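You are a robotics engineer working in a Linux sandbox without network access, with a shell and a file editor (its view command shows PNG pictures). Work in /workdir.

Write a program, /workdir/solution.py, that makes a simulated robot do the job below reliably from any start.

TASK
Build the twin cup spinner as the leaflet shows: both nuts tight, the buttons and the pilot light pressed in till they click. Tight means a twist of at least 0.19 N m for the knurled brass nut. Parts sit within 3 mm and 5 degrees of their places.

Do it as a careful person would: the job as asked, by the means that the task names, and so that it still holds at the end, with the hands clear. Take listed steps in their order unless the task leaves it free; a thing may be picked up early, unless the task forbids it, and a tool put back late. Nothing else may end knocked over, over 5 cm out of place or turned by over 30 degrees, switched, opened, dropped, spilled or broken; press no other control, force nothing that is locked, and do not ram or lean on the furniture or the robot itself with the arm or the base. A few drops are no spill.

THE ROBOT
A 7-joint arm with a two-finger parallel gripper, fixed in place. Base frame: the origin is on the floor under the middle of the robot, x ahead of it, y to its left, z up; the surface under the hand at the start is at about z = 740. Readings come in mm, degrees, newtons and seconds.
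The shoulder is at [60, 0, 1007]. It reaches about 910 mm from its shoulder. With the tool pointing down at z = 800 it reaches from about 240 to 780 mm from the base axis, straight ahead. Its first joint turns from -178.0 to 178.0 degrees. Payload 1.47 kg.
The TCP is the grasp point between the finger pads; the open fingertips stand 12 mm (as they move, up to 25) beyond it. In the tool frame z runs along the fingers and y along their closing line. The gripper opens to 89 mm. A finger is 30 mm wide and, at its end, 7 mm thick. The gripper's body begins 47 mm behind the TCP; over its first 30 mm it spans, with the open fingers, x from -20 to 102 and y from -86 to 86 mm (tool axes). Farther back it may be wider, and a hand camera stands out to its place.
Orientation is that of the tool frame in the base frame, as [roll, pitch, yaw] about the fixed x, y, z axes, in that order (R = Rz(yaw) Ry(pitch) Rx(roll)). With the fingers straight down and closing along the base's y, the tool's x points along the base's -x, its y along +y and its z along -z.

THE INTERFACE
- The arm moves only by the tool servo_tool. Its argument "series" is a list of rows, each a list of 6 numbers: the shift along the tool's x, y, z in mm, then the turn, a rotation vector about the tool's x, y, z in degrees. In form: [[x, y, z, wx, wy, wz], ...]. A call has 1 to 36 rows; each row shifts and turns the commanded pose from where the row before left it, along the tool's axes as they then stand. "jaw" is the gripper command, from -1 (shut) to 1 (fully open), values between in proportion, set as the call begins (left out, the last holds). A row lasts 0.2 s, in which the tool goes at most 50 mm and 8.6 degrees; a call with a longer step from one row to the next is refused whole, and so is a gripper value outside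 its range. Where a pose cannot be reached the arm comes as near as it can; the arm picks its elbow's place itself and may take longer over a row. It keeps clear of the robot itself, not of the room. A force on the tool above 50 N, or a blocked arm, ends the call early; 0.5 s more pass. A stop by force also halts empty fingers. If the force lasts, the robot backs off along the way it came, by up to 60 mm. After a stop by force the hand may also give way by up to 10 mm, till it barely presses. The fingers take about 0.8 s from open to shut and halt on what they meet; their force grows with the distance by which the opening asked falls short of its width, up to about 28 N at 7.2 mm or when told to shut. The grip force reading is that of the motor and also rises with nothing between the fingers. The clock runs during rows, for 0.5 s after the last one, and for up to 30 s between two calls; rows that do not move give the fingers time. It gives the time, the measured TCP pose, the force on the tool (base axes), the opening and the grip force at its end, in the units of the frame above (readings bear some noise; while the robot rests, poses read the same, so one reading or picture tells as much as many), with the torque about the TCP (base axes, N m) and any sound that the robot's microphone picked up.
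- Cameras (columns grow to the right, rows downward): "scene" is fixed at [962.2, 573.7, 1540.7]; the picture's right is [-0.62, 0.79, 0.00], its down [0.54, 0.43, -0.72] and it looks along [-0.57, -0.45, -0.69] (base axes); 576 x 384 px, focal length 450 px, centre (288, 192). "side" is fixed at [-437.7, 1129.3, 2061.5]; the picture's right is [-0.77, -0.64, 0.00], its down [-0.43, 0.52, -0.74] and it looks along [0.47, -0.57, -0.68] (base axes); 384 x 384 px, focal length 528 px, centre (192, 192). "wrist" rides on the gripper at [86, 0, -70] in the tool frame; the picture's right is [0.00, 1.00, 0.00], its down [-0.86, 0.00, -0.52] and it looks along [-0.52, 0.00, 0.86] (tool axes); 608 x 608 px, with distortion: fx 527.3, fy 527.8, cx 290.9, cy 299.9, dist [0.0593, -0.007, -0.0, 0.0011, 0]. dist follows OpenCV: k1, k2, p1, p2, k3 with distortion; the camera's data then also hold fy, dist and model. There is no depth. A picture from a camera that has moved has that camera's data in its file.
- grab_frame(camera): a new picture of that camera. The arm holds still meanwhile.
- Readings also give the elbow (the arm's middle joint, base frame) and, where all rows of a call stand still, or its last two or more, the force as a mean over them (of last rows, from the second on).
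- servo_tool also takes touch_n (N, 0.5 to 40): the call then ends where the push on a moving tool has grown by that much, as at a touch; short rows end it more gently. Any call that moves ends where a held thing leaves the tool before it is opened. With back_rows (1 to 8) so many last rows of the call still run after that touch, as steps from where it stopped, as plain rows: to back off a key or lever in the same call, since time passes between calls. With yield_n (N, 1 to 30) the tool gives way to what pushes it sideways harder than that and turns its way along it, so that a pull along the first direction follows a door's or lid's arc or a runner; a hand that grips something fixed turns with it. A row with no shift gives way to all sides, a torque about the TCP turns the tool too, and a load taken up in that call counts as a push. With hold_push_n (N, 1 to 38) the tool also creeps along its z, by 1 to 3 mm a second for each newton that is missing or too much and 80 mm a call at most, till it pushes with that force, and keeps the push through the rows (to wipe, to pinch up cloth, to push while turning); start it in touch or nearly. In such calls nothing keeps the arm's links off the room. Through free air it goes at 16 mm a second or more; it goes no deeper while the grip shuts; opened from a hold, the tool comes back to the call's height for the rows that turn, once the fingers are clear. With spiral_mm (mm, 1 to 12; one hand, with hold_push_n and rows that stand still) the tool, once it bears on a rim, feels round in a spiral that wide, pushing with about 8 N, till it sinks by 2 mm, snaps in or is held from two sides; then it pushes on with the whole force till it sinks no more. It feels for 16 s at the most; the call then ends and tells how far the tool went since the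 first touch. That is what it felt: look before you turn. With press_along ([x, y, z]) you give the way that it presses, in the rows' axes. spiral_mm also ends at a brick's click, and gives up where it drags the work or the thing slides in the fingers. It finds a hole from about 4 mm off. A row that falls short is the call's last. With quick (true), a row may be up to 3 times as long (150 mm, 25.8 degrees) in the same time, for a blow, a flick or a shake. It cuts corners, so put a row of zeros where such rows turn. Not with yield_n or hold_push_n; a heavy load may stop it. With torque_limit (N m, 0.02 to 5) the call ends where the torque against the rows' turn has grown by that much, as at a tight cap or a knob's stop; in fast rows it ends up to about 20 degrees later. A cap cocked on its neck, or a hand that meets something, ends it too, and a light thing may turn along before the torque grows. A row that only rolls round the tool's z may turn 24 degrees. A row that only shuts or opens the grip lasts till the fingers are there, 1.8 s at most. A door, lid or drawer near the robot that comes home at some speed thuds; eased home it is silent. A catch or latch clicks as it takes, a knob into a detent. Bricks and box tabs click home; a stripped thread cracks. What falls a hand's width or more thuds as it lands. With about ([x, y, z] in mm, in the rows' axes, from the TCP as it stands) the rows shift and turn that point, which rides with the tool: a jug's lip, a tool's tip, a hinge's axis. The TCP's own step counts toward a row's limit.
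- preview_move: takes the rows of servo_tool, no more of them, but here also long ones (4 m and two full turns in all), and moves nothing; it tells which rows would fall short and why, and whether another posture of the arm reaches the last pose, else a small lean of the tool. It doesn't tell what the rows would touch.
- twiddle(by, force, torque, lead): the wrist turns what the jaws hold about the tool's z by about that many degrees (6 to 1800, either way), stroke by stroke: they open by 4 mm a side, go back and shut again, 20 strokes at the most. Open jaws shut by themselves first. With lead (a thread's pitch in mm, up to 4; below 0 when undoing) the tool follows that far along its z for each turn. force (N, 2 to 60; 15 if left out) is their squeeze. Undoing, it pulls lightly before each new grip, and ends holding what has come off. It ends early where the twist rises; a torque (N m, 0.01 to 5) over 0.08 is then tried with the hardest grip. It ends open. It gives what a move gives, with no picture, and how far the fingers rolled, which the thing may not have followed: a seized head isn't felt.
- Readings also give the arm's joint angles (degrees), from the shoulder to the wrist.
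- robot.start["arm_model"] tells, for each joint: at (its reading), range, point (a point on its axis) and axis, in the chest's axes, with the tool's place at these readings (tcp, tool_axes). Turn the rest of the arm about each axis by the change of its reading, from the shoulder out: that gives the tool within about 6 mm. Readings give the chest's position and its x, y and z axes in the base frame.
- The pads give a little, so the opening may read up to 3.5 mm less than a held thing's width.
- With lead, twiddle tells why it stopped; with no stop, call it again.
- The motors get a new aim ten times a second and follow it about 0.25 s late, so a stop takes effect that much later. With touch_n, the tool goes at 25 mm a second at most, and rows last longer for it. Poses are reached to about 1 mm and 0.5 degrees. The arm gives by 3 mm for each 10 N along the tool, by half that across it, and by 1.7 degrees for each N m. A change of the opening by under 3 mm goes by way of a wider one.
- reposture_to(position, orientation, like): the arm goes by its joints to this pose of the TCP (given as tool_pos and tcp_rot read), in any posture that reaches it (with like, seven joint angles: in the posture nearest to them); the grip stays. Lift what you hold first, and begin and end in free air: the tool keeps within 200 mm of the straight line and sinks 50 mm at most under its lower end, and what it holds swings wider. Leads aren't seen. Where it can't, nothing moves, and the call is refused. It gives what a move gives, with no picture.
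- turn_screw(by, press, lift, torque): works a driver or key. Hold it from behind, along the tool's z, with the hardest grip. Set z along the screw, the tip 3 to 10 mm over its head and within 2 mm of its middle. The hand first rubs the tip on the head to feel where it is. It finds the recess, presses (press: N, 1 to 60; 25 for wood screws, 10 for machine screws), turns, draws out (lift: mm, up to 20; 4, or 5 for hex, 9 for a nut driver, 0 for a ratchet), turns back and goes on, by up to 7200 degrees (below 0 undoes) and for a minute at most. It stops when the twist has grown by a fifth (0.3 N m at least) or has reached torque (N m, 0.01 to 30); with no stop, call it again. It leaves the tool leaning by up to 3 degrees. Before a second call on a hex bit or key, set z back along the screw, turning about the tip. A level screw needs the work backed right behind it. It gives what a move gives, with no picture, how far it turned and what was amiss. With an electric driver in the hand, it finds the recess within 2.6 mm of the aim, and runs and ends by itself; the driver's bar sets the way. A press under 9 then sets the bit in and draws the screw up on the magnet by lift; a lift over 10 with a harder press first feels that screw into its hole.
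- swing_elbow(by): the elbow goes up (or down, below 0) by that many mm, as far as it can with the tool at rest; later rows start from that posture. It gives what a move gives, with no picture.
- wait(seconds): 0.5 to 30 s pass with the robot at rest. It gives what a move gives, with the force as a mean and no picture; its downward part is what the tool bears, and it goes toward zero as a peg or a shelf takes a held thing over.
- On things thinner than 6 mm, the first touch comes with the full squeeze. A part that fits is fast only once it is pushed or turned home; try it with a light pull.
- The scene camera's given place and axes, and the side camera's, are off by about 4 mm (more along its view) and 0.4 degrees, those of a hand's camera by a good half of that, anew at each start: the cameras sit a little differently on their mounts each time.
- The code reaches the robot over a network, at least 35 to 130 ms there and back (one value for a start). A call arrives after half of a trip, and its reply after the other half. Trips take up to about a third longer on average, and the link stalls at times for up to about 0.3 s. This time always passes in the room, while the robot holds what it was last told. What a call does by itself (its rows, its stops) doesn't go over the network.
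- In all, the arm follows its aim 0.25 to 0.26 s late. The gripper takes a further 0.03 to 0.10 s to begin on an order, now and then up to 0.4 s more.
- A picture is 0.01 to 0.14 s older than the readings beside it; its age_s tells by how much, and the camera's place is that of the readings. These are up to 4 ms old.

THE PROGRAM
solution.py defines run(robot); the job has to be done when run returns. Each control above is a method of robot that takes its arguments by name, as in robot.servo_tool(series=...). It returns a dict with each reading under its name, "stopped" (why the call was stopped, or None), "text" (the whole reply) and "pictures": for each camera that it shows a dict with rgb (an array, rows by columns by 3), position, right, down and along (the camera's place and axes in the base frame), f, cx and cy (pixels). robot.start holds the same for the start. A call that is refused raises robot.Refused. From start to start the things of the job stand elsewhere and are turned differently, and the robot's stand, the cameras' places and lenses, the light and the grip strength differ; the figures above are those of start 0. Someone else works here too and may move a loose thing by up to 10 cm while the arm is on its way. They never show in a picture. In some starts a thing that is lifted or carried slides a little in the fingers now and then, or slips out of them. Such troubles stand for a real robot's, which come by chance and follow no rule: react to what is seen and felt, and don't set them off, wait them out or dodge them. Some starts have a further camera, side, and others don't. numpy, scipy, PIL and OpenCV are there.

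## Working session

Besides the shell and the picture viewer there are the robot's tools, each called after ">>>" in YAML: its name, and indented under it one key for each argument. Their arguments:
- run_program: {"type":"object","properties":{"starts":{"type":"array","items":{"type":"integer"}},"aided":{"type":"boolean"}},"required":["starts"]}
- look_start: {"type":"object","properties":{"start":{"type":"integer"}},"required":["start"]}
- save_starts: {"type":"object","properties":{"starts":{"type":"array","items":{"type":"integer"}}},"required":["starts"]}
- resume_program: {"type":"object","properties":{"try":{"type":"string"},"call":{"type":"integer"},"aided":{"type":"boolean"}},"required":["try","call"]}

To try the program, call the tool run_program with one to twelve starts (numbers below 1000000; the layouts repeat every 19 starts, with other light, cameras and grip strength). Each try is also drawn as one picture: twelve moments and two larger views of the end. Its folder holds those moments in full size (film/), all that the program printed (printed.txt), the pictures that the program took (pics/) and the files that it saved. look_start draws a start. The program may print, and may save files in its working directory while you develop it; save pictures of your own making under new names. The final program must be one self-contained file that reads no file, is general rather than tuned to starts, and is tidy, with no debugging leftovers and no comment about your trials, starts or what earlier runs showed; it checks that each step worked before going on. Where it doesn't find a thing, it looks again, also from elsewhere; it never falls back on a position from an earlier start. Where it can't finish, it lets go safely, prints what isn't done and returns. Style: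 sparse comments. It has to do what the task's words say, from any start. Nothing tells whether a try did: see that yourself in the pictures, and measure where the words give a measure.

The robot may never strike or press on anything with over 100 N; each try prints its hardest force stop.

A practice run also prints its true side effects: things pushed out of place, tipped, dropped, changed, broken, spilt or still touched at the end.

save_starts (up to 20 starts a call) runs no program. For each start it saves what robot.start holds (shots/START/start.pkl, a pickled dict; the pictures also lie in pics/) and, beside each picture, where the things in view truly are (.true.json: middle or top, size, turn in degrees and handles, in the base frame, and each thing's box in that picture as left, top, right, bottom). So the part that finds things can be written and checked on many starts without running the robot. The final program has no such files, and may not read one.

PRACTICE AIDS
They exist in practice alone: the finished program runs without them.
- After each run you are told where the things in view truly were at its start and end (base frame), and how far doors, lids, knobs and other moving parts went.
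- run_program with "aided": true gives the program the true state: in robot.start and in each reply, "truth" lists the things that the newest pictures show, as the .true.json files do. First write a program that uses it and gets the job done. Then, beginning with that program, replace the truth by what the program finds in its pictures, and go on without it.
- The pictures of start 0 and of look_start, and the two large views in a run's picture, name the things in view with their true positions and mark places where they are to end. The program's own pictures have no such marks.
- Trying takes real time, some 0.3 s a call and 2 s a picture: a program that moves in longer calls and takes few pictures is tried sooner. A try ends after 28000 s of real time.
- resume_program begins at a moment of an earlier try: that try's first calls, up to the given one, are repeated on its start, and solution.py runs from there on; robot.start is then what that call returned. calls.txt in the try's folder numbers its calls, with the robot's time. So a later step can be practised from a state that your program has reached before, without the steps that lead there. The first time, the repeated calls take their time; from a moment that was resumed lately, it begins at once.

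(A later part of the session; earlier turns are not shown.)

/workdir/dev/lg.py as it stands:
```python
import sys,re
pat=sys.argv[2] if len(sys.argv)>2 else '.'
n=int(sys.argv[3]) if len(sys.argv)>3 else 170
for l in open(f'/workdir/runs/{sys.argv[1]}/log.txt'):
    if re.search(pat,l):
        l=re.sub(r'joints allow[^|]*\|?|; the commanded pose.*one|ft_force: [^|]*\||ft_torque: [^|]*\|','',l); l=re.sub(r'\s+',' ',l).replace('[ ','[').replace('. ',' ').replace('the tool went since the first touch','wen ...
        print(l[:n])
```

>>> run_program:
  starts: [38,39,42,43,44,45,46,47,51,57]

```text
start 38: the program ran to its end; ended at 2097 s after 1117 calls; force stops 0; side effects: none; picture: runs/021_start38/film.png
truly, at the start (base frame, mm): motor hood middle [547.0, 498.0, 798.0], turned -21.0 degrees; gear motor middle [338.0, 518.0, 766.0], turned -179.0 degrees; spacer tube middle [410.0, 430.0, 799.0], turned -90.0 degrees; roller post middle [330.0, 70.0, 775.0], turned -90.0 degrees; roller middle [435.0, -145.0, 766.0], turned -154.0 degrees; roller middle [435.0, -205.0, 766.0], turned -154.0 degrees; drip pan middle [301.0, -182.0, 760.0], turned -1.0 degrees; orange foam arm middle [585.0, -235.0, 782.0], turned 90.0 degrees; gear motor middle [305.0, 435.0, 778.0], turned -66.0 degrees; spacer tube middle [410.0, 370.0, 799.0], turned -90.0 degrees; roller post middle [330.0, 0.0, 775.0], turned -90.0 degrees; roller middle [435.0, -265.0, 766.0], turned -154.0 degrees; roller middle [435.0, -325.0, 766.0], turned -154.0 degrees; drip pan middle [326.0, -346.0, 760.0], turned -54.0 degrees; orange foam arm middle [505.0, -235.0, 782.0], turned 90.0 degrees; knurled brass nut middle [647.0, 306.0, 747.0], turned 119.0 degrees
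truly, at the end (base frame, mm): motor hood middle [489.0, 174.0, 807.0], turned -90.0 degrees; gear motor middle [448.0, 157.0, 814.0], turned -90.0 degrees; spacer tube middle [406.0, 175.0, 805.0], turned -137.0 degrees; roller post middle [532.0, 38.0, 781.0], turned 90.0 degrees; roller middle [521.0, 38.0, 799.0], turned 179.0 degrees; drip pan middle [532.0, -36.0, 766.0], turned -90.0 degrees; orange foam arm middle [448.0, 34.0, 815.0], turned 90.0 degrees; gear motor middle [532.0, 157.0, 814.0], turned -90.0 degrees; spacer tube middle [574.0, 175.0, 805.0], turned -122.0 degrees; roller post middle [448.0, 38.0, 781.0], turned -90.0 degrees; roller middle [460.0, 38.0, 799.0], turned 119.0 degrees; roller middle [437.0, 39.0, 799.0], turned 29.0 degrees; drip pan middle [449.0, -35.0, 766.0], turned -90.0 degrees; orange foam arm middle [532.0, 33.0, 815.0], turned 90.0 degrees; knurled brass nut middle [574.0, 174.0, 863.0], turned -29.0 degrees; push button middle [527.0, 174.0, 859.0], turned 55.0 degrees
Trying again: the nut has moved
Trying again: the held thing left the tool; the commanded pose is now the measured one
Trying again: stopped in row 1: the held thing left the tool; the commanded pose is now the measured one
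The spinner is built.

start 39: the program ran to its end; ended at 2526 s after 1209 calls; force stops 0; side effects: none; picture: runs/021_start39/film.png
truly, at the start (base frame, mm): motor hood middle [500.0, 168.0, 801.0], turned -90.0 degrees; gear motor middle [614.0, 311.0, 778.0], turned -70.0 degrees; spacer tube middle [410.0, 330.0, 799.0], turned -90.0 degrees; roller post middle [330.0, -30.0, 775.0], turned -90.0 degrees; roller middle [435.0, -245.0, 766.0], turned -168.0 degrees; roller middle [435.0, -305.0, 766.0], turned -168.0 degrees; drip pan middle [286.0, -227.0, 759.0], turned -89.0 degrees; orange foam arm middle [585.0, -335.0, 782.0], turned 90.0 degrees; gear motor middle [337.0, 421.0, 766.0], turned 162.0 degrees; spacer tube middle [410.0, 270.0, 799.0], turned -90.0 degrees; roller post middle [330.0, -100.0, 775.0], turned -90.0 degrees; roller middle [435.0, -365.0, 766.0], turned -168.0 degrees; roller middle [435.0, -425.0, 766.0], turned -168.0 degrees; drip pan middle [376.0, -502.0, 755.0], turned -19.0 degrees; orange foam arm middle [505.0, -335.0, 782.0], turned 90.0 degrees; knurled brass nut middle [276.0, 281.0, 753.0], turned 86.0 degrees
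truly, at the end (base frame, mm): motor hood middle [491.0, 75.0, 807.0], turned -90.0 degrees; gear motor middle [532.0, 56.0, 814.0], turned -90.0 degrees; spacer tube middle [407.0, 74.0, 805.0], turned -132.0 degrees; roller post middle [533.0, -62.0, 781.0], turned -90.0 degrees; roller middle [521.0, -63.0, 799.0], turned 179.0 degrees; drip pan middle [532.0, -137.0, 766.0], turned -90.0 degrees; orange foam arm middle [448.0, -67.0, 815.0], turned 90.0 degrees; gear motor middle [448.0, 56.0, 814.0], turned -90.0 degrees; spacer tube middle [574.0, 74.0, 805.0], turned -131.0 degrees; roller post middle [448.0, -62.0, 781.0], turned -90.0 degrees; roller middle [460.0, -62.0, 799.0], turned 2.0 degrees; roller middle [437.0, -61.0, 799.0], turned 179.0 degrees; drip pan middle [448.0, -135.0, 766.0], turned -90.0 degrees; orange foam arm middle [533.0, -66.0, 815.0], turned 91.0 degrees; knurled brass nut middle [406.0, 74.0, 863.0], turned -151.0 degrees; push button middle [453.0, 75.0, 859.0], turned -5.0 degrees
Trying again: stopped in row 7: the held thing left the tool; the commanded pose is now the measured one
The spinner is built.

start 42: the program ran to its end; ended at 1951 s after 1052 calls; force stops 0; side effects: none; picture: runs/021_start42/film.png
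truly, at the start (base frame, mm): motor hood middle [199.0, 578.0, 801.0], turned -45.0 degrees; gear motor middle [65.0, 794.0, 763.0], turned -129.0 degrees; spacer tube middle [21.0, 629.0, 799.0], turned -45.0 degrees; roller post middle [219.0, 318.0, 775.0], turned -45.0 degrees; roller middle [445.0, 240.0, 766.0], turned -121.0 degrees; roller middle [488.0, 198.0, 766.0], turned -121.0 degrees; drip pan middle [361.0, 151.0, 760.0], turned 92.0 degrees; orange foam arm middle [615.0, 283.0, 782.0], turned 135.0 degrees; gear motor middle [16.0, 713.0, 772.0], turned -129.0 degrees; spacer tube middle [64.0, 587.0, 799.0], turned -45.0 degrees; roller post middle [269.0, 269.0, 775.0], turned -45.0 degrees; roller middle [530.0, 156.0, 766.0], turned -121.0 degrees; roller middle [573.0, 113.0, 766.0], turned -122.0 degrees; drip pan middle [526.0, -10.0, 758.0], turned -84.0 degrees; orange foam arm middle [559.0, 226.0, 782.0], turned 135.0 degrees; knurled brass nut middle [-110.0, 612.0, 747.0], turned -58.0 degrees
truly, at the end (base frame, mm): motor hood middle [260.0, 506.0, 807.0], turned -45.0 degrees; gear motor middle [242.0, 463.0, 814.0], turned -45.0 degrees; spacer tube middle [200.0, 446.0, 805.0], turned -100.0 degrees; roller post middle [385.0, 439.0, 781.0], turned 135.0 degrees; roller middle [317.0, 371.0, 799.0], turned -136.0 degrees; roller middle [393.0, 447.0, 799.0], turned -147.0 degrees; drip pan middle [437.0, 387.0, 766.0], turned 135.0 degrees; orange foam arm middle [328.0, 376.0, 815.0], turned 135.0 degrees; gear motor middle [301.0, 522.0, 814.0], turned -45.0 degrees; spacer tube middle [318.0, 565.0, 805.0], turned -77.0 degrees; roller post middle [326.0, 379.0, 781.0], turned -45.0 degrees; roller middle [377.0,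 431.0, 799.0], turned -136.0 degrees; roller middle [334.0, 387.0, 799.0], turned -176.0 degrees; drip pan middle [378.0, 328.0, 766.0], turned 135.0 degrees; orange foam arm middle [388.0, 436.0, 815.0], turned 135.0 degrees; knurled brass nut middle [199.0, 446.0, 863.0], turned -160.0 degrees
Trying again: the held thing left the tool; the commanded pose is now the measured one
The spinner is built.

start 43: the program ran to its end; ended at 1921 s after 1005 calls; force stops 0; side effects: none; picture: runs/021_start43/film.png
truly, at the start (base frame, mm): motor hood middle [524.0, 218.0, 801.0], turned -94.0 degrees; gear motor middle [604.0, 354.0, 778.0], turned -176.0 degrees; spacer tube middle [410.0, 380.0, 799.0], turned -90.0 degrees; roller post middle [330.0, 20.0, 775.0], turned -90.0 degrees; roller middle [435.0, -195.0, 766.0], turned -168.0 degrees; roller middle [435.0, -255.0, 766.0], turned -168.0 degrees; drip pan middle [318.0, -189.0, 760.0], turned 6.0 degrees; orange foam arm middle [585.0, -285.0, 782.0], turned 90.0 degrees; gear motor middle [339.0, 450.0, 766.0], turned 21.0 degrees; spacer tube middle [410.0, 320.0, 799.0], turned -90.0 degrees; roller post middle [330.0, -50.0, 775.0], turned -90.0 degrees; roller middle [435.0, -315.0, 766.0], turned -168.0 degrees; roller middle [435.0, -375.0, 766.0], turned -168.0 degrees; drip pan middle [363.0, -369.0, 760.0], turned 141.0 degrees; orange foam arm middle [505.0, -285.0, 782.0], turned 90.0 degrees; knurled brass nut middle [531.0, 460.0, 747.0], turned 140.0 degrees
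truly, at the end (base frame, mm): motor hood middle [490.0, 124.0, 807.0], turned -90.0 degrees; gear motor middle [532.0, 107.0, 814.0], turned -90.0 degrees; spacer tube middle [406.0, 124.0, 805.0], turned -136.0 degrees; roller post middle [532.0, -12.0, 781.0], turned -90.0 degrees; roller middle [544.0, -12.0, 799.0], turned 166.0 degrees; roller middle [521.0, -12.0, 799.0], turned 179.0 degrees; drip pan middle [533.0, -86.0, 766.0], turned -90.0 degrees; orange foam arm middle [449.0, -16.0, 815.0], turned 90.0 degrees; gear motor middle [448.0, 106.0, 814.0], turned -90.0 degrees; spacer tube middle [573.0, 124.0, 805.0], turned -95.0 degrees; roller post middle [449.0, -12.0, 781.0], turned -90.0 degrees; roller middle [460.0, -13.0, 799.0], turned 1.0 degrees; roller middle [437.0, -13.0, 799.0], turned 6.0 degrees; drip pan middle [449.0, -86.0, 766.0], turned 90.0 degrees; orange foam arm middle [533.0, -16.0, 815.0], turned 91.0 degrees; knurled brass nut middle [406.0, 124.0, 863.0], turned 82.0 degrees
Trying again: the fingers met something beside the spacer tube
Trying again: the fingers met something beside the spacer tube
The spinner is built.

start 44: the program ran to its end; ended at 2010 s after 1027 calls; force stops 0; side effects: none; picture: runs/021_start44/film.png
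truly, at the start (base frame, mm): motor hood middle [270.0, 578.0, 801.0], turned -45.0 degrees; gear motor middle [349.0, 747.0, 766.0], turned 28.0 degrees; spacer tube middle [92.0, 629.0, 799.0], turned -45.0 degrees; roller post middle [290.0, 318.0, 775.0], turned -45.0 degrees; roller middle [516.0, 240.0, 766.0], turned -126.0 degrees; roller middle [559.0, 198.0, 766.0], turned -126.0 degrees; drip pan middle [375.0, 197.0, 760.0], turned -11.0 degrees; orange foam arm middle [686.0, 283.0, 782.0], turned 135.0 degrees; gear motor middle [-10.0, 639.0, 763.0], turned -136.0 degrees; spacer tube middle [134.0, 587.0, 799.0], turned -45.0 degrees; roller post middle [339.0, 269.0, 775.0], turned -45.0 degrees; roller middle [601.0, 156.0, 766.0], turned -126.0 degrees; roller middle [643.0, 113.0, 766.0], turned -126.0 degrees; drip pan middle [588.0, -18.0, 758.0], turned -17.0 degrees; orange foam arm middle [629.0, 226.0, 782.0], turned 135.0 degrees; knurled brass nut middle [167.0, 371.0, 750.0], turned 116.0 degrees
truly, at the end (base frame, mm): motor hood middle [331.0, 505.0, 807.0], turned -45.0 degrees; gear motor middle [372.0, 522.0, 814.0], turned -45.0 degrees; spacer tube middle [270.0, 446.0, 805.0], turned -93.0 degrees; roller post middle [456.0, 439.0, 781.0], turned -45.0 degrees; roller middle [464.0, 447.0, 799.0], turned -149.0 degrees; roller middle [448.0, 430.0, 799.0], turned -136.0 degrees; drip pan middle [508.0, 386.0, 766.0], turned -45.0 degrees; orange foam arm middle [400.0, 376.0, 815.0], turned 135.0 degrees; gear motor middle [313.0, 463.0, 814.0], turned -45.0 degrees; spacer tube middle [388.0, 565.0, 805.0], turned -60.0 degrees; roller post middle [396.0, 379.0, 781.0], turned -45.0 degrees; roller middle [404.0,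 387.0, 799.0], turned 85.0 degrees; roller middle [388.0, 372.0, 799.0], turned -136.0 degrees; drip pan middle [449.0, 327.0, 766.0], turned -45.0 degrees; orange foam arm middle [459.0, 436.0, 815.0], turned 135.0 degrees; knurled brass nut middle [270.0, 446.0, 863.0], turned -58.0 degrees
The spinner is built.

start 45: the program ran to its end; ended at 1941 s after 996 calls; force stops 0; side effects: none; picture: runs/021_start45/film.png
truly, at the start (base frame, mm): motor hood middle [270.0, 508.0, 801.0], turned -45.0 degrees; gear motor middle [57.0, 657.0, 766.0], turned -167.0 degrees; spacer tube middle [92.0, 559.0, 799.0], turned -45.0 degrees; roller post middle [290.0, 247.0, 775.0], turned -45.0 degrees; roller middle [516.0, 170.0, 766.0], turned -125.0 degrees; roller middle [559.0, 127.0, 766.0], turned -125.0 degrees; drip pan middle [396.0, 134.0, 760.0], turned -41.0 degrees; orange foam arm middle [686.0, 212.0, 782.0], turned 135.0 degrees; gear motor middle [343.0, 679.0, 766.0], turned -120.0 degrees; spacer tube middle [134.0, 516.0, 799.0], turned -45.0 degrees; roller post middle [339.0, 198.0, 775.0], turned -45.0 degrees; roller middle [601.0, 85.0, 766.0], turned -125.0 degrees; roller middle [643.0, 42.0, 766.0], turned -125.0 degrees; drip pan middle [580.0, -17.0, 760.0], turned -66.0 degrees; orange foam arm middle [629.0, 156.0, 782.0], turned 135.0 degrees; knurled brass nut middle [246.0, 607.0, 759.0], turned -163.0 degrees
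truly, at the end (base frame, mm): motor hood middle [329.0, 435.0, 807.0], turned -45.0 degrees; gear motor middle [313.0, 392.0, 814.0], turned -45.0 degrees; spacer tube middle [270.0, 374.0, 805.0], turned -93.0 degrees; roller post middle [456.0, 368.0, 781.0], turned -45.0 degrees; roller middle [464.0, 376.0, 799.0], turned 57.0 degrees; roller middle [448.0, 360.0, 799.0], turned 52.0 degrees; drip pan middle [508.0, 316.0, 766.0], turned -45.0 degrees; orange foam arm middle [399.0, 306.0, 815.0], turned 135.0 degrees; gear motor middle [372.0, 452.0, 814.0], turned -45.0 degrees; spacer tube middle [388.0, 494.0, 805.0], turned -61.0 degrees; roller post middle [396.0, 309.0, 781.0], turned -45.0 degrees; roller middle [405.0, 316.0, 799.0], turned 77.0 degrees; roller middle [388.0, 301.0, 799.0], turned 75.0 degrees; drip pan middle [448.0, 256.0, 766.0], turned -45.0 degrees; orange foam arm middle [459.0, 365.0, 815.0], turned 134.0 degrees; knurled brass nut middle [389.0, 494.0, 863.0], turned 160.0 degrees
Trying again: the fingers missed the drip pan
The spinner is built.

start 46: the program ran to its end; ended at 2012 s after 1056 calls; force stops 0; side effects: none; picture: runs/021_start46/film.png
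truly, at the start (base frame, mm): motor hood middle [463.0, 331.0, 801.0], turned 83.0 degrees; gear motor middle [533.0, 452.0, 778.0], turned 23.0 degrees; spacer tube middle [410.0, 480.0, 799.0], turned -90.0 degrees; roller post middle [330.0, 120.0, 775.0], turned -90.0 degrees; roller middle [435.0, -95.0, 766.0], turned -162.0 degrees; roller middle [435.0, -155.0, 766.0], turned -162.0 degrees; drip pan middle [372.0, -345.0, 755.0], turned 156.0 degrees; orange foam arm middle [585.0, -185.0, 782.0], turned 90.0 degrees; gear motor middle [408.0, 560.0, 766.0], turned -141.0 degrees; spacer tube middle [410.0, 420.0, 799.0], turned -90.0 degrees; roller post middle [330.0, 50.0, 775.0], turned -90.0 degrees; roller middle [435.0, -215.0, 766.0], turned -162.0 degrees; roller middle [435.0, -275.0, 766.0], turned -162.0 degrees; drip pan middle [487.0, -350.0, 754.0], turned -168.0 degrees; orange foam arm middle [505.0, -185.0, 782.0], turned 90.0 degrees; knurled brass nut middle [450.0, 480.0, 759.0], turned 79.0 degrees
truly, at the end (base frame, mm): motor hood middle [491.0, 224.0, 807.0], turned -90.0 degrees; gear motor middle [532.0, 207.0, 814.0], turned -90.0 degrees; spacer tube middle [406.0, 224.0, 805.0], turned -149.0 degrees; roller post middle [532.0, 88.0, 781.0], turned 90.0 degrees; roller middle [544.0, 88.0, 799.0], turned 2.0 degrees; roller middle [521.0, 88.0, 799.0], turned 179.0 degrees; drip pan middle [448.0, 14.0, 766.0], turned -90.0 degrees; orange foam arm middle [448.0, 84.0, 815.0], turned 91.0 degrees; gear motor middle [448.0, 206.0, 814.0], turned -89.0 degrees; spacer tube middle [574.0, 225.0, 805.0], turned -130.0 degrees; roller post middle [448.0, 88.0, 781.0], turned -90.0 degrees; roller middle [460.0, 88.0,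 799.0], turned 1.0 degrees; roller middle [437.0, 88.0, 799.0], turned 22.0 degrees; drip pan middle [531.0, 14.0, 766.0], turned -90.0 degrees; orange foam arm middle [532.0, 85.0, 815.0], turned 90.0 degrees; knurled brass nut middle [574.0, 224.0, 863.0], turned 34.0 degrees
Trying again: the drip pan has moved
The spinner is built.

start 47: the program ran to its end; ended at 1850 s after 975 calls; force stops 0; side effects: none; picture: runs/021_start47/film.png
truly, at the start (base frame, mm): motor hood middle [235.0, 614.0, 801.0], turned -45.0 degrees; gear motor middle [-54.0, 692.0, 766.0], turned 172.0 degrees; spacer tube middle [57.0, 665.0, 799.0], turned -45.0 degrees; roller post middle [255.0, 354.0, 775.0], turned -45.0 degrees; roller middle [481.0, 276.0, 766.0], turned -120.0 degrees; roller middle [523.0, 233.0, 766.0], turned -120.0 degrees; drip pan middle [411.0, 176.0, 760.0], turned -126.0 degrees; orange foam arm middle [651.0, 318.0, 782.0], turned 135.0 degrees; gear motor middle [250.0, 749.0, 778.0], turned -19.0 degrees; spacer tube middle [99.0, 622.0, 799.0], turned -45.0 degrees; roller post middle [304.0, 304.0, 775.0], turned -45.0 degrees; roller middle [566.0, 191.0, 766.0], turned -120.0 degrees; roller middle [608.0, 148.0, 766.0], turned -120.0 degrees; drip pan middle [523.0, 113.0, 760.0], turned -45.0 degrees; orange foam arm middle [594.0, 262.0, 782.0], turned 135.0 degrees; knurled brass nut middle [-3.0, 560.0, 759.0], turned 6.0 degrees
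truly, at the end (base frame, mm): motor hood middle [294.0, 541.0, 807.0], turned -45.0 degrees; gear motor middle [277.0, 498.0, 814.0], turned -45.0 degrees; spacer tube middle [234.0, 481.0, 805.0], turned -92.0 degrees; roller post middle [421.0, 474.0, 781.0], turned 135.0 degrees; roller middle [429.0, 482.0, 799.0], turned -146.0 degrees; roller middle [413.0, 466.0, 799.0], turned -136.0 degrees; drip pan middle [473.0, 422.0, 766.0], turned -45.0 degrees; orange foam arm middle [364.0, 411.0, 815.0], turned 136.0 degrees; gear motor middle [337.0, 558.0, 814.0], turned -45.0 degrees; spacer tube middle [353.0, 600.0, 805.0], turned -77.0 degrees; roller post middle [361.0, 415.0, 781.0], turned -45.0 degrees; roller middle [369.0, 423.0, 799.0], turned -172.0 degrees; roller middle [353.0, 407.0, 799.0], turned -139.0 degrees; drip pan middle [413.0, 362.0, 766.0], turned 135.0 degrees; orange foam arm middle [424.0, 470.0, 815.0], turned 135.0 degrees; knurled brass nut middle [235.0, 481.0, 863.0], turned -47.0 degrees
Trying again: the motor has moved
The spinner is built.

start 51: the program ran to its end; ended at 2637 s after 1323 calls; force stops 0; side effects: none; picture: runs/021_start51/film.png
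truly, at the start (base frame, mm): motor hood middle [299.0, 780.0, 798.0], turned -74.0 degrees; gear motor middle [68.0, 710.0, 766.0], turned 55.0 degrees; spacer tube middle [92.0, 629.0, 799.0], turned -45.0 degrees; roller post middle [290.0, 318.0, 775.0], turned -45.0 degrees; roller middle [516.0, 240.0, 766.0], turned -123.0 degrees; roller middle [559.0, 198.0, 766.0], turned -123.0 degrees; drip pan middle [409.0, 202.0, 760.0], turned 139.0 degrees; orange foam arm middle [686.0, 283.0, 782.0], turned 135.0 degrees; gear motor middle [180.0, 545.0, 778.0], turned 73.0 degrees; spacer tube middle [134.0, 587.0, 799.0], turned -45.0 degrees; roller post middle [339.0, 269.0, 775.0], turned -45.0 degrees; roller middle [601.0, 156.0, 766.0], turned -123.0 degrees; roller middle [643.0, 113.0, 766.0], turned -123.0 degrees; drip pan middle [576.0, 59.0, 760.0], turned -90.0 degrees; orange foam arm middle [629.0, 226.0, 782.0], turned 135.0 degrees; knurled brass nut middle [-40.0, 593.0, 747.0], turned -65.0 degrees
truly, at the end (base frame, mm): motor hood middle [329.0, 506.0, 807.0], turned -45.0 degrees; gear motor middle [312.0, 463.0, 814.0], turned -45.0 degrees; spacer tube middle [270.0, 446.0, 805.0], turned -95.0 degrees; roller post middle [456.0, 439.0, 781.0], turned -45.0 degrees; roller middle [464.0, 446.0, 799.0], turned 45.0 degrees; roller middle [448.0, 430.0, 799.0], turned 47.0 degrees; drip pan middle [508.0, 387.0, 766.0], turned 135.0 degrees; orange foam arm middle [399.0, 376.0, 815.0], turned 135.0 degrees; gear motor middle [373.0, 522.0, 814.0], turned -45.0 degrees; spacer tube middle [389.0, 564.0, 805.0], turned -80.0 degrees; roller post middle [396.0, 379.0, 781.0], turned -45.0 degrees; roller middle [405.0, 387.0, 799.0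], turned -164.0 degrees; roller middle [388.0, 371.0, 799.0], turned -136.0 degrees; drip pan middle [448.0, 327.0, 766.0], turned 135.0 degrees; orange foam arm middle [459.0, 436.0, 815.0], turned 45.0 degrees; knurled brass nut middle [270.0, 446.0, 863.0], turned -145.0 degrees
Trying again: the motor is not in the fingers as it was
Trying again: the motor is not in the fingers as it was
Trying again: the hood met something on its way
Trying again: the held thing left the tool; the commanded pose is now the measured one
The spinner is built.

start 57: the program ran to its end; ended at 1751 s after 935 calls; force stops 0; side effects: none; picture: runs/021_start57/film.png
truly, at the start (base frame, mm): motor hood middle [547.0, 498.0, 798.0], turned -21.0 degrees; gear motor middle [338.0, 518.0, 766.0], turned -179.0 degrees; spacer tube middle [410.0, 430.0, 799.0], turned -90.0 degrees; roller post middle [330.0, 70.0, 775.0], turned -90.0 degrees; roller middle [435.0, -145.0, 766.0], turned -154.0 degrees; roller middle [435.0, -205.0, 766.0], turned -154.0 degrees; drip pan middle [301.0, -182.0, 760.0], turned -1.0 degrees; orange foam arm middle [585.0, -235.0, 782.0], turned 90.0 degrees; gear motor middle [305.0, 435.0, 778.0], turned -66.0 degrees; spacer tube middle [410.0, 370.0, 799.0], turned -90.0 degrees; roller post middle [330.0, 0.0, 775.0], turned -90.0 degrees; roller middle [435.0, -265.0, 766.0], turned -154.0 degrees; roller middle [435.0, -325.0, 766.0], turned -154.0 degrees; drip pan middle [326.0, -346.0, 760.0], turned -54.0 degrees; orange foam arm middle [505.0, -235.0, 782.0], turned 90.0 degrees; knurled brass nut middle [647.0, 306.0, 747.0], turned 119.0 degrees
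truly, at the end (base frame, mm): motor hood middle [489.0, 175.0, 807.0], turned -90.0 degrees; gear motor middle [448.0, 157.0, 814.0], turned -90.0 degrees; spacer tube middle [406.0, 174.0, 805.0], turned -135.0 degrees; roller post middle [532.0, 39.0, 781.0], turned 90.0 degrees; roller middle [543.0, 38.0, 799.0], turned 1.0 degrees; roller middle [520.0, 38.0, 799.0], turned 179.0 degrees; drip pan middle [531.0, -35.0, 766.0], turned -90.0 degrees; orange foam arm middle [448.0, 35.0, 815.0], turned 89.0 degrees; gear motor middle [532.0, 157.0, 814.0], turned -90.0 degrees; spacer tube middle [574.0, 174.0, 805.0], turned -121.0 degrees; roller post middle [448.0, 38.0, 781.0], turned -90.0 degrees; roller middle [459.0, 38.0, 799.0], turned 13.0 degrees; roller middle [436.0, 38.0, 799.0], turned 179.0 degrees; drip pan middle [448.0, -36.0, 766.0], turned -90.0 degrees; orange foam arm middle [532.0, 34.0, 815.0], turned 90.0 degrees; knurled brass nut middle [574.0, 174.0, 863.0], turned -54.0 degrees
Trying again: the fingers missed the motor
The spinner is built.
```

```bash
cd /workdir && cp -r src dev/src_bak_021 && python3 dev/rep.py 021; cat dev/rep.py | head -40; ls runs/021_start38 runs/021_start38/film; cat runs/021_start38/printed.txt | tail
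```

```text
021_start38 [1117|2114s < the nut has moved > b1.03 T1060/7 T1060/7 T306/4! b1.00 z-0.16 | T1060/7 T1060/7 T580/9 W0! W1! b1.02 z-0.18 | P16s thud < the held thing left the > b1.01 thud < stopped in row 1: the he> b1.01 P16s P16s b1.00
021_start39 [1209|2635s T1060/7 T1060/7 T887/7 W9 W0! W1! b1.05 z-0.33 | T920/6 T1100/7 T265/4? 0.27 N m  W9 W0! W3! W5! W6! b1.03 z-0.13 | P16s P16s P16s < stopped in row 7: the he> b1.02 b1.02
021_start42 [1052|2043s T1070/7 T1070/7 T21/2! b1.01 z0.09 | T1050/7 T1050/7 T182/5! b1.00 z-0.25 | P16s P16s thud < the held thing left the > b1.03 P16s b1.02
021_start43 [1005|2010s < the fingers met somethin> b1.00 < the fingers met somethin> b1.04 T1060/7 T1060/7 T164/5! b1.03 z-0.43 | T1060/7 T1060/7 T164/4! b1.05 z-0.44 | P16s P16s P16s spiral b1.02 b1.09
021_start44 [1027|2104s T1070/7 T1070/7 T123/4! b1.00 z-0.24 | T1060/7 T1060/7 T345/6! b1.05 z-0.67 | P16s P16s P16s b1.00
021_start45 [996|2006s T1080/7 T1080/7 T671/9! b1.01 z-0.1 | T1050/7 T1050/7 T101/3! b1.00 z-0.27 | P16s P16s P16s < the fingers missed the d> b1.04 b1.08
021_start46 [1056|2391s T1090/7 T1090/7 T223/8! b1.00 z-0.3 | T1050/7 T1050/7 T440/7! b1.00 z-0.19 | P16s P16s P16s spiral b1.04 < the drip pan has moved > b1.03 b1.03
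021_start47 [975|2039s < the motor has moved > b1.01 T1070/7 T1070/7 T31/2! b1.02 z-0.2 | T1060/7 T1060/7 T163/4! b1.00 z-0.06 | P16s P16s P16s b1.00
021_start51 [1323|2640s < the motor is not in the > b1.00 < the motor is not in the > b1.01 spiral b1.04 < the hood met something o> b1.01 T1070/7 T1070/7 T890/6 W9 W0! W1! b1.00 z-0.24 | T1060/7 T1060/7 T405/5? 0.26 N m  W9 W0! W1! b1.03 z-0.03 | P16s P16s P16s < the held thing left the > b1.02 b1.00
021_start57 [935|1852s < the fingers missed the m> b1.04 T1060/7 T1060/7 T41/2! b1.04 z-0.03 | T1060/7 T1060/7 T41/2! b1.03 z-0.41 | P16s P16s P16s b1.00
{'placed motor': [0.78, 1.27, 0.52], 'placed spacer tube': [1.21, 0.48, 0.66], 'placed hood': [1.24, 0.42, 0.76], 'placed nut': [0.68, 0.56, 0.76], 'placed roller post': [1.33, 0.67, 0.7], 'placed roller': [1.48, 1.12, 0.57], 'placed drip pan': [2.05, 1.39, 0.47], 'placed foam arm': [1.54, 0.9, 0.46], 'audit roller post': [0.88, 0.98, 0.33], 'audit roller': [1.59, 1.5, 0.45], 'audit drip pan': [1.53, 1.93, 0.21], 'audit foam arm': [1.24, 0.89, 0.65]}
import sys,re,glob,collections
worst=collections.defaultdict(lambda:[0,0,1])
for d in sorted(glob.glob(f'/workdir/runs/{sys.argv[1]}_*')):
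    L=open(d+'/log.txt').read(); out=[]
    for l in L.split('\n'):
        m=re.search(r'\] (placed|audit) ([a-z ]+) \[.*?\] \[\s*([\d.]+)\s+([\d.]+)\s*\] ([\d.]+)',l)
        if m:
            w=worst[m[1]+' '+m[2]]; w[0]=max(w[0],float(m[3])); w[1]=max(w[1],float(m[4])); w[2]=min(w[2],float(m[5]))
            if m[2]=='nut': out.append('z'+l.split('[')[2].split(']')[0].split()[-1]+' |')
        if '] twiddle' in l: out.append('T%s/%s%s'%(re.search(r'rolled: (\d+)',l)[1],re.search(r'strokes: (\d+)',l)[1],'!' if 'asked' in l else '?'+l[-10:] if 'stopped' in l else ''))
        if '] wind' in l and ('stopped' in l or 'wind 9' in l): out.append('W'+l.split()[2]+('!' if 'stopped' in l else ''))
        if '] board' in l:
            a,b=map(float,l.split(']')[-1].split()); out.append('b%.2f'%(a/b))
        if '] press' in l: out.append('P'+l.split()[2]+('s' if 'snap' in l else ''))
        if '] spiral' in l: out.append('spiral')
        if 'TROUBLE' in l: out.append('<%s>'%l.split('TROUBLE')[1][:25])
        if 'heard' in l and '!!' in l and 'snap' not in l: out.append(re.search(r'heard: ([^|]*)',l)[1].strip())
    print(d.split('/')[-1],L.strip().split('\n')[-1].split(']')[0],' '.join(out))
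print({k:v for k,v in worst.items()})
runs/021_start38:
calls.txt
film
film.png
log.pkl
log.txt
pics
printed.txt
solution.py

runs/021_start38/film:
00_0s.png
01_38s.png
02_115s.png
03_166s.png
04_269s.png
05_371s.png
06_569s.png
07_975s.png
08_1249s.png
09_1459s.png
10_1797s.png
11_2097s.png
Trying again: the nut has moved
Trying again: the held thing left the tool; the commanded pose is now the measured one
Trying again: stopped in row 1: the held thing left the tool; the commanded pose is now the measured one
The spinner is built.
```

View /workdir/runs/021_start51/film.png

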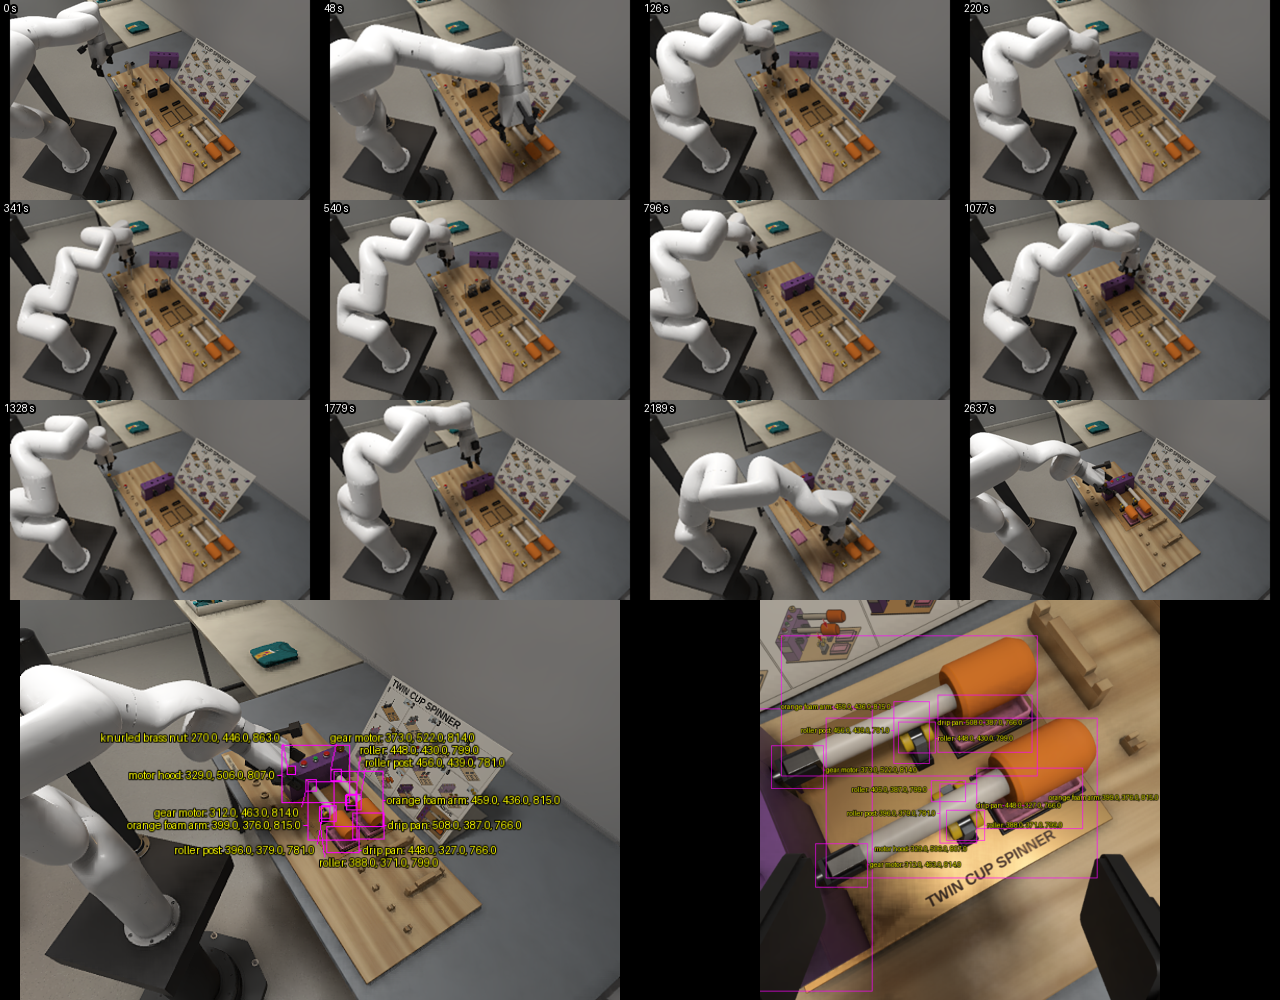

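```bash
cd /workdir && python3 dev/lg.py 021_start43 '.' 230 | grep -n -B12 -A6 'TROUBLE' | cut -c1-230 | head -70
```

```text
25-[110|482s] plan motor True [-168.8 462.7 57 180 0 111.1] [-24 118 105.1 180 0 0 ] 20 38.00 70 
26-[114|485s] pregrasp [0 0 -0.1 -0 0 -0 ] 0.73 [30] 
27-[116|487s] closed 19.70 20 [0.2 -0.1 -0 0.2 -0.1 0.2] [-0.3, 0.3, -0.7] 
28-[119|497s] inhand [-0.2 -0.1 -0.1] [-0.01 0.23 0.21] 0.70 19.70 [31] 
29-[119|497s] inland [36.76 -47.96] 
30-[125|512s] inhand [-0.2 -0.9 0.1] [0.12 -0 -0.04] 0.79 19.70 [32] 
31-[135|522s] lower [0.17 0.06 -0.1 ] [-0.2, -0.7, 0.8] True 
32-[139|525s] placed motor [0.3 -0.19 -0.37] [0.51 0.93] 0.80 [33] 
33-[139|525s] ==== place 2 spacer tube robot time 231.10 [16.8, -5.2, -0.5, 133.4, -0.1, 51.0, 16.3] 
34-[147|532s] inspect spacer tube [-80.3 320.1 46.8 0 0 -3.5] 0.60 99.00 [34, 35] 
35-[147|562s] plan spacer tube True [-80.3 320.1 95.9 -180 -0 41.5] [84 124 102.1 180 0 15 ] 14 32.00 0.00 
36-[151|567s] pregrasp [-0 0 -0.2 0 -0 -0 ] 0.60 [36] 
37:[152|568s] TROUBLE the fingers met something beside the spacer tube 
38-[170|584s] board [-0 0.1 -0 0 0 0 ] 0.76 0.76 
39-[170|585s] ==== place 2 spacer tube robot time 283.90 [-4.0, -3.6, -4.7, 117.7, -0.3, 66.0, 55.4] 
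40-[176|591s] inspect spacer tube [-80 320 46.4 -0 -0 -141.8] 0.62 99.00 [41, 42] 
41-[176|611s] plan spacer tube True [-80 320 95.4 -180 0 68.2] [84 124 102.1 180 0 15 ] 14 32.00 0.00 
42-[180|616s] pregrasp [0.1 -0.1 0.2 -0.1 -0.1 -0 ] 0.61 [43] 
43:[181|617s] TROUBLE the fingers met something beside the spacer tube 
44-[200|635s] board [0.2 0.2 -0 0 -0 -0 ] 0.76 0.73 
45-[200|636s] ==== place 2 spacer tube robot time 337.80 [-1.2, -0.7, -5.5, 114.3, -0.1, 66.7, 27.5] 
46-[206|641s] inspect spacer tube [-80.1 319.9 46.8 -0 0 -114.9] 0.57 99.00 [48, 49] 
47-[206|653s] plan spacer tube True [-80.1 319.9 95.9 -180 0 20.1] [84 124 102.1 180 0 15 ] 14 32.00 0.00 
48-[210|658s] pregrasp [-0.1 -0 -0.2 -0 -0.1 -0 ] 0.58 [50] 
49-[212|660s] closed 13.90 14 [-0.3 -0.5 0.1 -0 0.1 -0.2] [0.6, 0.0, -0.1] 
```

```bash
cd /workdir && python3 dev/lg.py 021_start51 '.' 230 | grep -n -B9 -A4 'TROUBLE' | cut -c1-200 | head -80
```

```text
10-[67|373s] spot motor [((0.6), [-40.0, 454.0, 14.0]), ((0.6), [-77.0, 259.0, 26.0]), ((0.1), [-49.0, -331.0, 15.0])] 
11-[67|422s] spot roller [((0.57), [-55.0, -375.0, 14.0]), ((0.54), [-55.0, -255.0, 14.0]), ((0.53), [-55.0, -195.0, 14.0]), ((0.51), [-55.0, -315.0, 14.0]), ((0.3), [-200.0, 448.0, -4.0])] 
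12-[67|432s] spot nut [((0.76), [-199.0, 448.0, -5.0]), ((0.56), [-137.0, 438.0, -5.0])] 
13-[67|442s] ==== place 0 motor robot time 79.90 [89.2, -29.3, 1.3, 140.6, -27.3, 48.5, 58.2] 
14-[73|457s] inspect motor [-77.4 258.6 26 -0 0 27.7] 0.56 28.83 [22, 23] 
15-[73|467s] plan motor True [-96.4 268.9 69.1 -180 0 117.7] [60 118 105.1 180 0 0 ] 20 38.00 70 
16-[78|472s] pregrasp [-0.1 0 -0 0 0 0 ] 0.74 [24] 
17-[80|474s] closed 20.00 20 [0.3 -0.7 -0.2 -0 -0 0.2] [0.0, 0.3, 1.0] 
18-[83|484s] inhand [0.4 3.2 -0.8] [7.43 0.24 24.1 ] 0.61 0.10 [25] 
19:[83|484s] TROUBLE the motor is not in the fingers as it was 
20-[85|485s] !! servo_tool width: 0.1 | stopped in row 1: the held thing left the tool 
21-[99|515s] spot motor [((0.61), [-80.0, 263.0, 26.0])] 
22-[105|524s] inspect motor [-80.4 262.6 26.2 0 0 29.7] 0.67 32.88 [30, 31] 
23-[118|540s] board [0.1 0.1 0 0 -0 0 ] 0.78 0.78 
24-[118|542s] ==== place 0 motor robot time 190.20 [73.6, 7.1, 3.2, 120.1, -54.4, 66.6, 119.7] 
25-[125|552s] inspect motor [-80.3 262.6 25.9 -0 0 29.7] 0.67 24.50 [36, 37] 
26-[125|554s] plan motor True [-81.8 241 69 -180 0 119.7] [24 118 105.1 180 0 0 ] 20 38.00 70 
27-[129|558s] pregrasp [0.1 0 -0 0 0.1 0 ] 0.78 [38] 
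28-[131|560s] closed 20.00 20 [-0.7 -0 -0.9 0 -0.2 0 ] [-0.1, -0.7, -0.5] 
29-[134|574s] inhand [0.1 -21.9 0 ] [1.28 0.17 5.04] 0.26 0.00 [39] 
30:[134|574s] TROUBLE the motor is not in the fingers as it was 
31-[136|576s] !! servo_tool width: 0.0 | stopped in row 1: the held thing left the tool 
32-[150|592s] spot motor [((0.66), [-72.0, 257.0, 27.0])] 
33-[156|598s] inspect motor [-72.2 256.6 26.3 0 0 29 ] 0.67 31.52 [44, 45] 
34-[169|612s] board [0.2 -0 0 0 -0 0 ] 0.79 0.78 
--
80-[347|873s] placed spacer tube [-0.3 0.21 0.46] [0.58 0.09] 0.74 [78] 
81-[347|873s] ==== place 4 hood robot time 579.60 [61.8, 8.1, 3.2, 118.1, -1.0, 53.6, 20.6] 
82-[355|881s] inspect hood [173.6 340.7 45 -4.7 -2.4 -118.8] 0.90 37.66 [79, 80] 
83-[355|885s] plan hood False [106.4 379.3 81.4 -175.8 55.3 154.7] [-49.4 360.1 79.1 180 60 150 ] 53 71.00 120 
84-[360|891s] pregrasp [0.2 -0.1 0.3 -0.2 -0.1 0.1] 0.49 [81] 
85-[362|893s] closed 52.80 53 [0.4 -0.3 0.3 -0.1 0.2 0 ] [-0.8, -0.4, 0.9] 
86-[365|898s] inhand [0.2 -1.3 -0.1] [-9.95 0.02 -5 ] 0.60 52.80 [82] 
87-[365|898s] inland [-126.26 -18.91] 
88-[370|906s] inhand [0 0.3 -0 ] [0.45 0 0.35] 0.60 52.80 [83] 
89:[371|909s] TROUBLE the hood met something on its way 
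90-[386|927s] inspect hood [173.5 341.4 45.3 -4.6 -2.4 -118.6] 0.89 28.81 [84, 85] 
91-[400|937s] board [-0.1 0 0 -0 -0 -0 ] 0.78 0.77 
92-[400|938s] ==== place 4 hood robot time 669.90 [50.7, 3.5, -1.2, 112.8, -10.1, 51.6, 38.5] 
93-[406|945s] inspect hood [173.4 341.2 45.6 -4.8 -2.4 -118.5] 0.79 31.11 [90, 91] 
--
292-[1183|2466s] placed drip pan [-0.03 0.17 0.24] [0.3 0.47] 0.56 [186] 
293-[1183|2466s] ==== place 18 foam arm robot time 2417.40 [40.5, 16.7, -0.5, 118.8, 0.4, 44.5, 84.9] 
294-[1191|2473s] inspect foam arm [14.9 -285.5 29.3 -1.8 -90 91.8] 0.69 99.00 [187, 188] 
295-[1191|2474s] plan foam arm True [14.9 -247.5 46.3 -180 -0 -90 ] [41.4 21 81.1 180 0 -90 ] 21.80 39.80 0.00 
296-[1195|2479s] pregrasp [0.1 0.1 -0 0 -0 -0 ] 0.51 [189] 
297-[1197|2482s] closed 21.10 21.80 [0.9 -0 0.6 0.1 0.2 -0.1] [0.6, 0.0, 0.3] 
298-[1200|2487s] inhand [0 -0.6 0.1] [0.52 0.18 0.16] 0.46 21.10 [190] 
299-[1200|2487s] inland [0 0.] 
300-[1202|2489s] !! reposture_to width: 0.0 | stopped: the held thing left the tool 
301:[1202|2489s] TROUBLE the held thing left the tool 
302-[1218|2503s] spot foam arm [((0.62), [15.0, -286.0, 30.0])] 
303-[1224|2508s] inspect foam arm [15.1 -286.6 31.1 -93 -43.7 -177.8] 0.62 99.00 [195, 196] 
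304-[1239|2523s] board [0 0 0 -0 -0 -0.1] 0.56 0.55 
305-[1239|2524s] audit roller post [0.25 -0.32 0.24] [0.47 0.08] 0.49 True [197, 198, 199, 200] 
```

```bash
cd /workdir && cat dev/hook.py | head -90; sed -n '150,154p;179,183p' runs/021_start43/calls.txt | cut -c1-400
```

```text
# ---- dev hook
import pickle, time, traceback, os
np.set_printoptions(precision=2, suppress=True, linewidth=200)
_EV, _VIEWS, _ST = [], [], dict(n=0, t0=time.time())
def SHOW(T): return np.r_[T[:3, 3], Rotation.from_matrix(T[:3, :3]).as_euler('xyz', degrees=True)].round(1)
def TEXT(r): return ' | '.join(l for l in r['text'].split('\n') if l.split(':')[0] not in ('time', 'tool_pos', 'tcp_rot', 'grasp_force', 'joint angles', 'elbow', 'chest position', 'chest axes'))
_SH = {id(v): k for k, v in list(globals().items()) if isinstance(v, Shape)}
def LOG(*a, **k):
    if k.pop('skip', 0): return
    if 'views' in k: k['views'] = [v.id for v in k['views']]
    if 'others' in k: k['others'] = [(_SH[id(s)], T) for s, T in k['others']]
    if k: k.setdefault('kind', _ST.get('kind')); _EV.append((a[0], k))
    _ST['out'].write(' '.join([f"[{_ST['n']}|{time.time()-_ST['t0']:.0f}s]"] + [f'{x:.2f}' if isinstance(x, float) else str(np.array(x)) if isinstance(x, tuple) else str(x) for x in a] + [str(k.get('views', ''))]).replace('np.float64', '') + '\n')
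_vi = View.__init__
def _vinit(self, picture, camera, hand, width):
    _vi(self, picture, camera, hand, width); self.id = len(_VIEWS)
    _VIEWS.append(dict(pic={**picture, 'rgb': cv2.imencode('.png', picture['rgb'], [cv2.IMWRITE_PNG_COMPRESSION, 1])[1]}, hand=hand, width=width))
View.__init__ = _vinit
class _Proxy:
    def __init__(s, r): s.r = r; s.start = r.start; s.Refused = r.Refused
    def __getattr__(s, n):
        f = getattr(s.r, n)
        def g(**k):
            _ST['n'] += 1; r = f(**k)
            if 'heard' in r['text'] or (r.get('stopped') and 'as was asked' not in r['stopped']): LOG('  !!', n, TEXT(r))
            return r
        return g
_build = Job.build
def _b(self, place):
    _ST['kind'] = place.kind.name; _ST['job'] = self; i = self.places.index(place)
    LOG('==== place', i, place.kind.name, 'robot time', self.arm.reading['time'], self.arm.reading['joint angles'])
    _ST.setdefault('snap', {}).setdefault(i + 100 * (place.tries - 1), dict(call=_ST['n'], i=i, cam={k: v.tolist() for k, v in self.arm.camera.__dict__.items()}, commanded=self.arm.commanded.tolist(), opening=float(self.arm.opening),
        parts=[None if p.T is None else p.T.tolist() for p in self.parts], places=[self.parts.index(p.part) if p.part in self.parts else None for p in self.places]))
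    if i >= STOP_AT: raise SystemExit
    if i in SKIP: place.part = Part(place.kind); place.part.T = place.T; return
    return _build(self, place)
Job.build = _b
_survey = Job.survey
def _s(self):
    _ST['job'] = self
    if not RESUME: return _survey(self)
    for k, v in RESUME['cam'].items(): setattr(self.arm.camera, k, np.array(v, np.float32 if k == 'gain' else float))
    self.arm.commanded = np.array(RESUME['commanded']); self.arm.opening = RESUME['opening']; _ST['n'] = RESUME['call']
    for p, T in zip(self.parts, RESUME['parts']): p.T = None if T is None else np.array(T)
    for p, i in zip(self.places, RESUME['places']): p.part = None if i is None else self.parts[i]
Job.survey = _s
_run = run
def run(robot):
    _ST['out'] = open('log.txt', 'w', buffering=1); _ST['t0'] = time.time()
    if RESUME and 'arm_model' not in robot.start: robot.start['arm_model'] = RESUME['arm_model']
    if RESUME and not robot.start.get('pictures', {}).get('wrist'): robot.start['pictures'] = dict(wrist=dict(position=[0, 0, 0], down=[0, 1, 0], along=[0, 0, 1]))
    try: _run(_Proxy(robot))
    except SystemExit: pass
    except BaseException: LOG(traceback.format_exc()); print(traceback.format_exc()[-300:])
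    job = _ST.get('job')
    pickle.dump(dict(ev=_EV, views=_VIEWS, cam=job.arm.camera.__dict__, snap=_ST.get('snap'), start={k: v for k, v in robot.start.items() if k != 'pictures'}), open('log.pkl', 'wb'))
150 255.6 s wait
151 255.7 s grab_frame
152 258.2 s servo_tool
153 259.8 s wait
154 263.0 s servo_tool
179 309.2 s wait
180 309.5 s grab_frame
181 312.0 s servo_tool
182 313.6 s wait
183 316.8 s servo_tool
```

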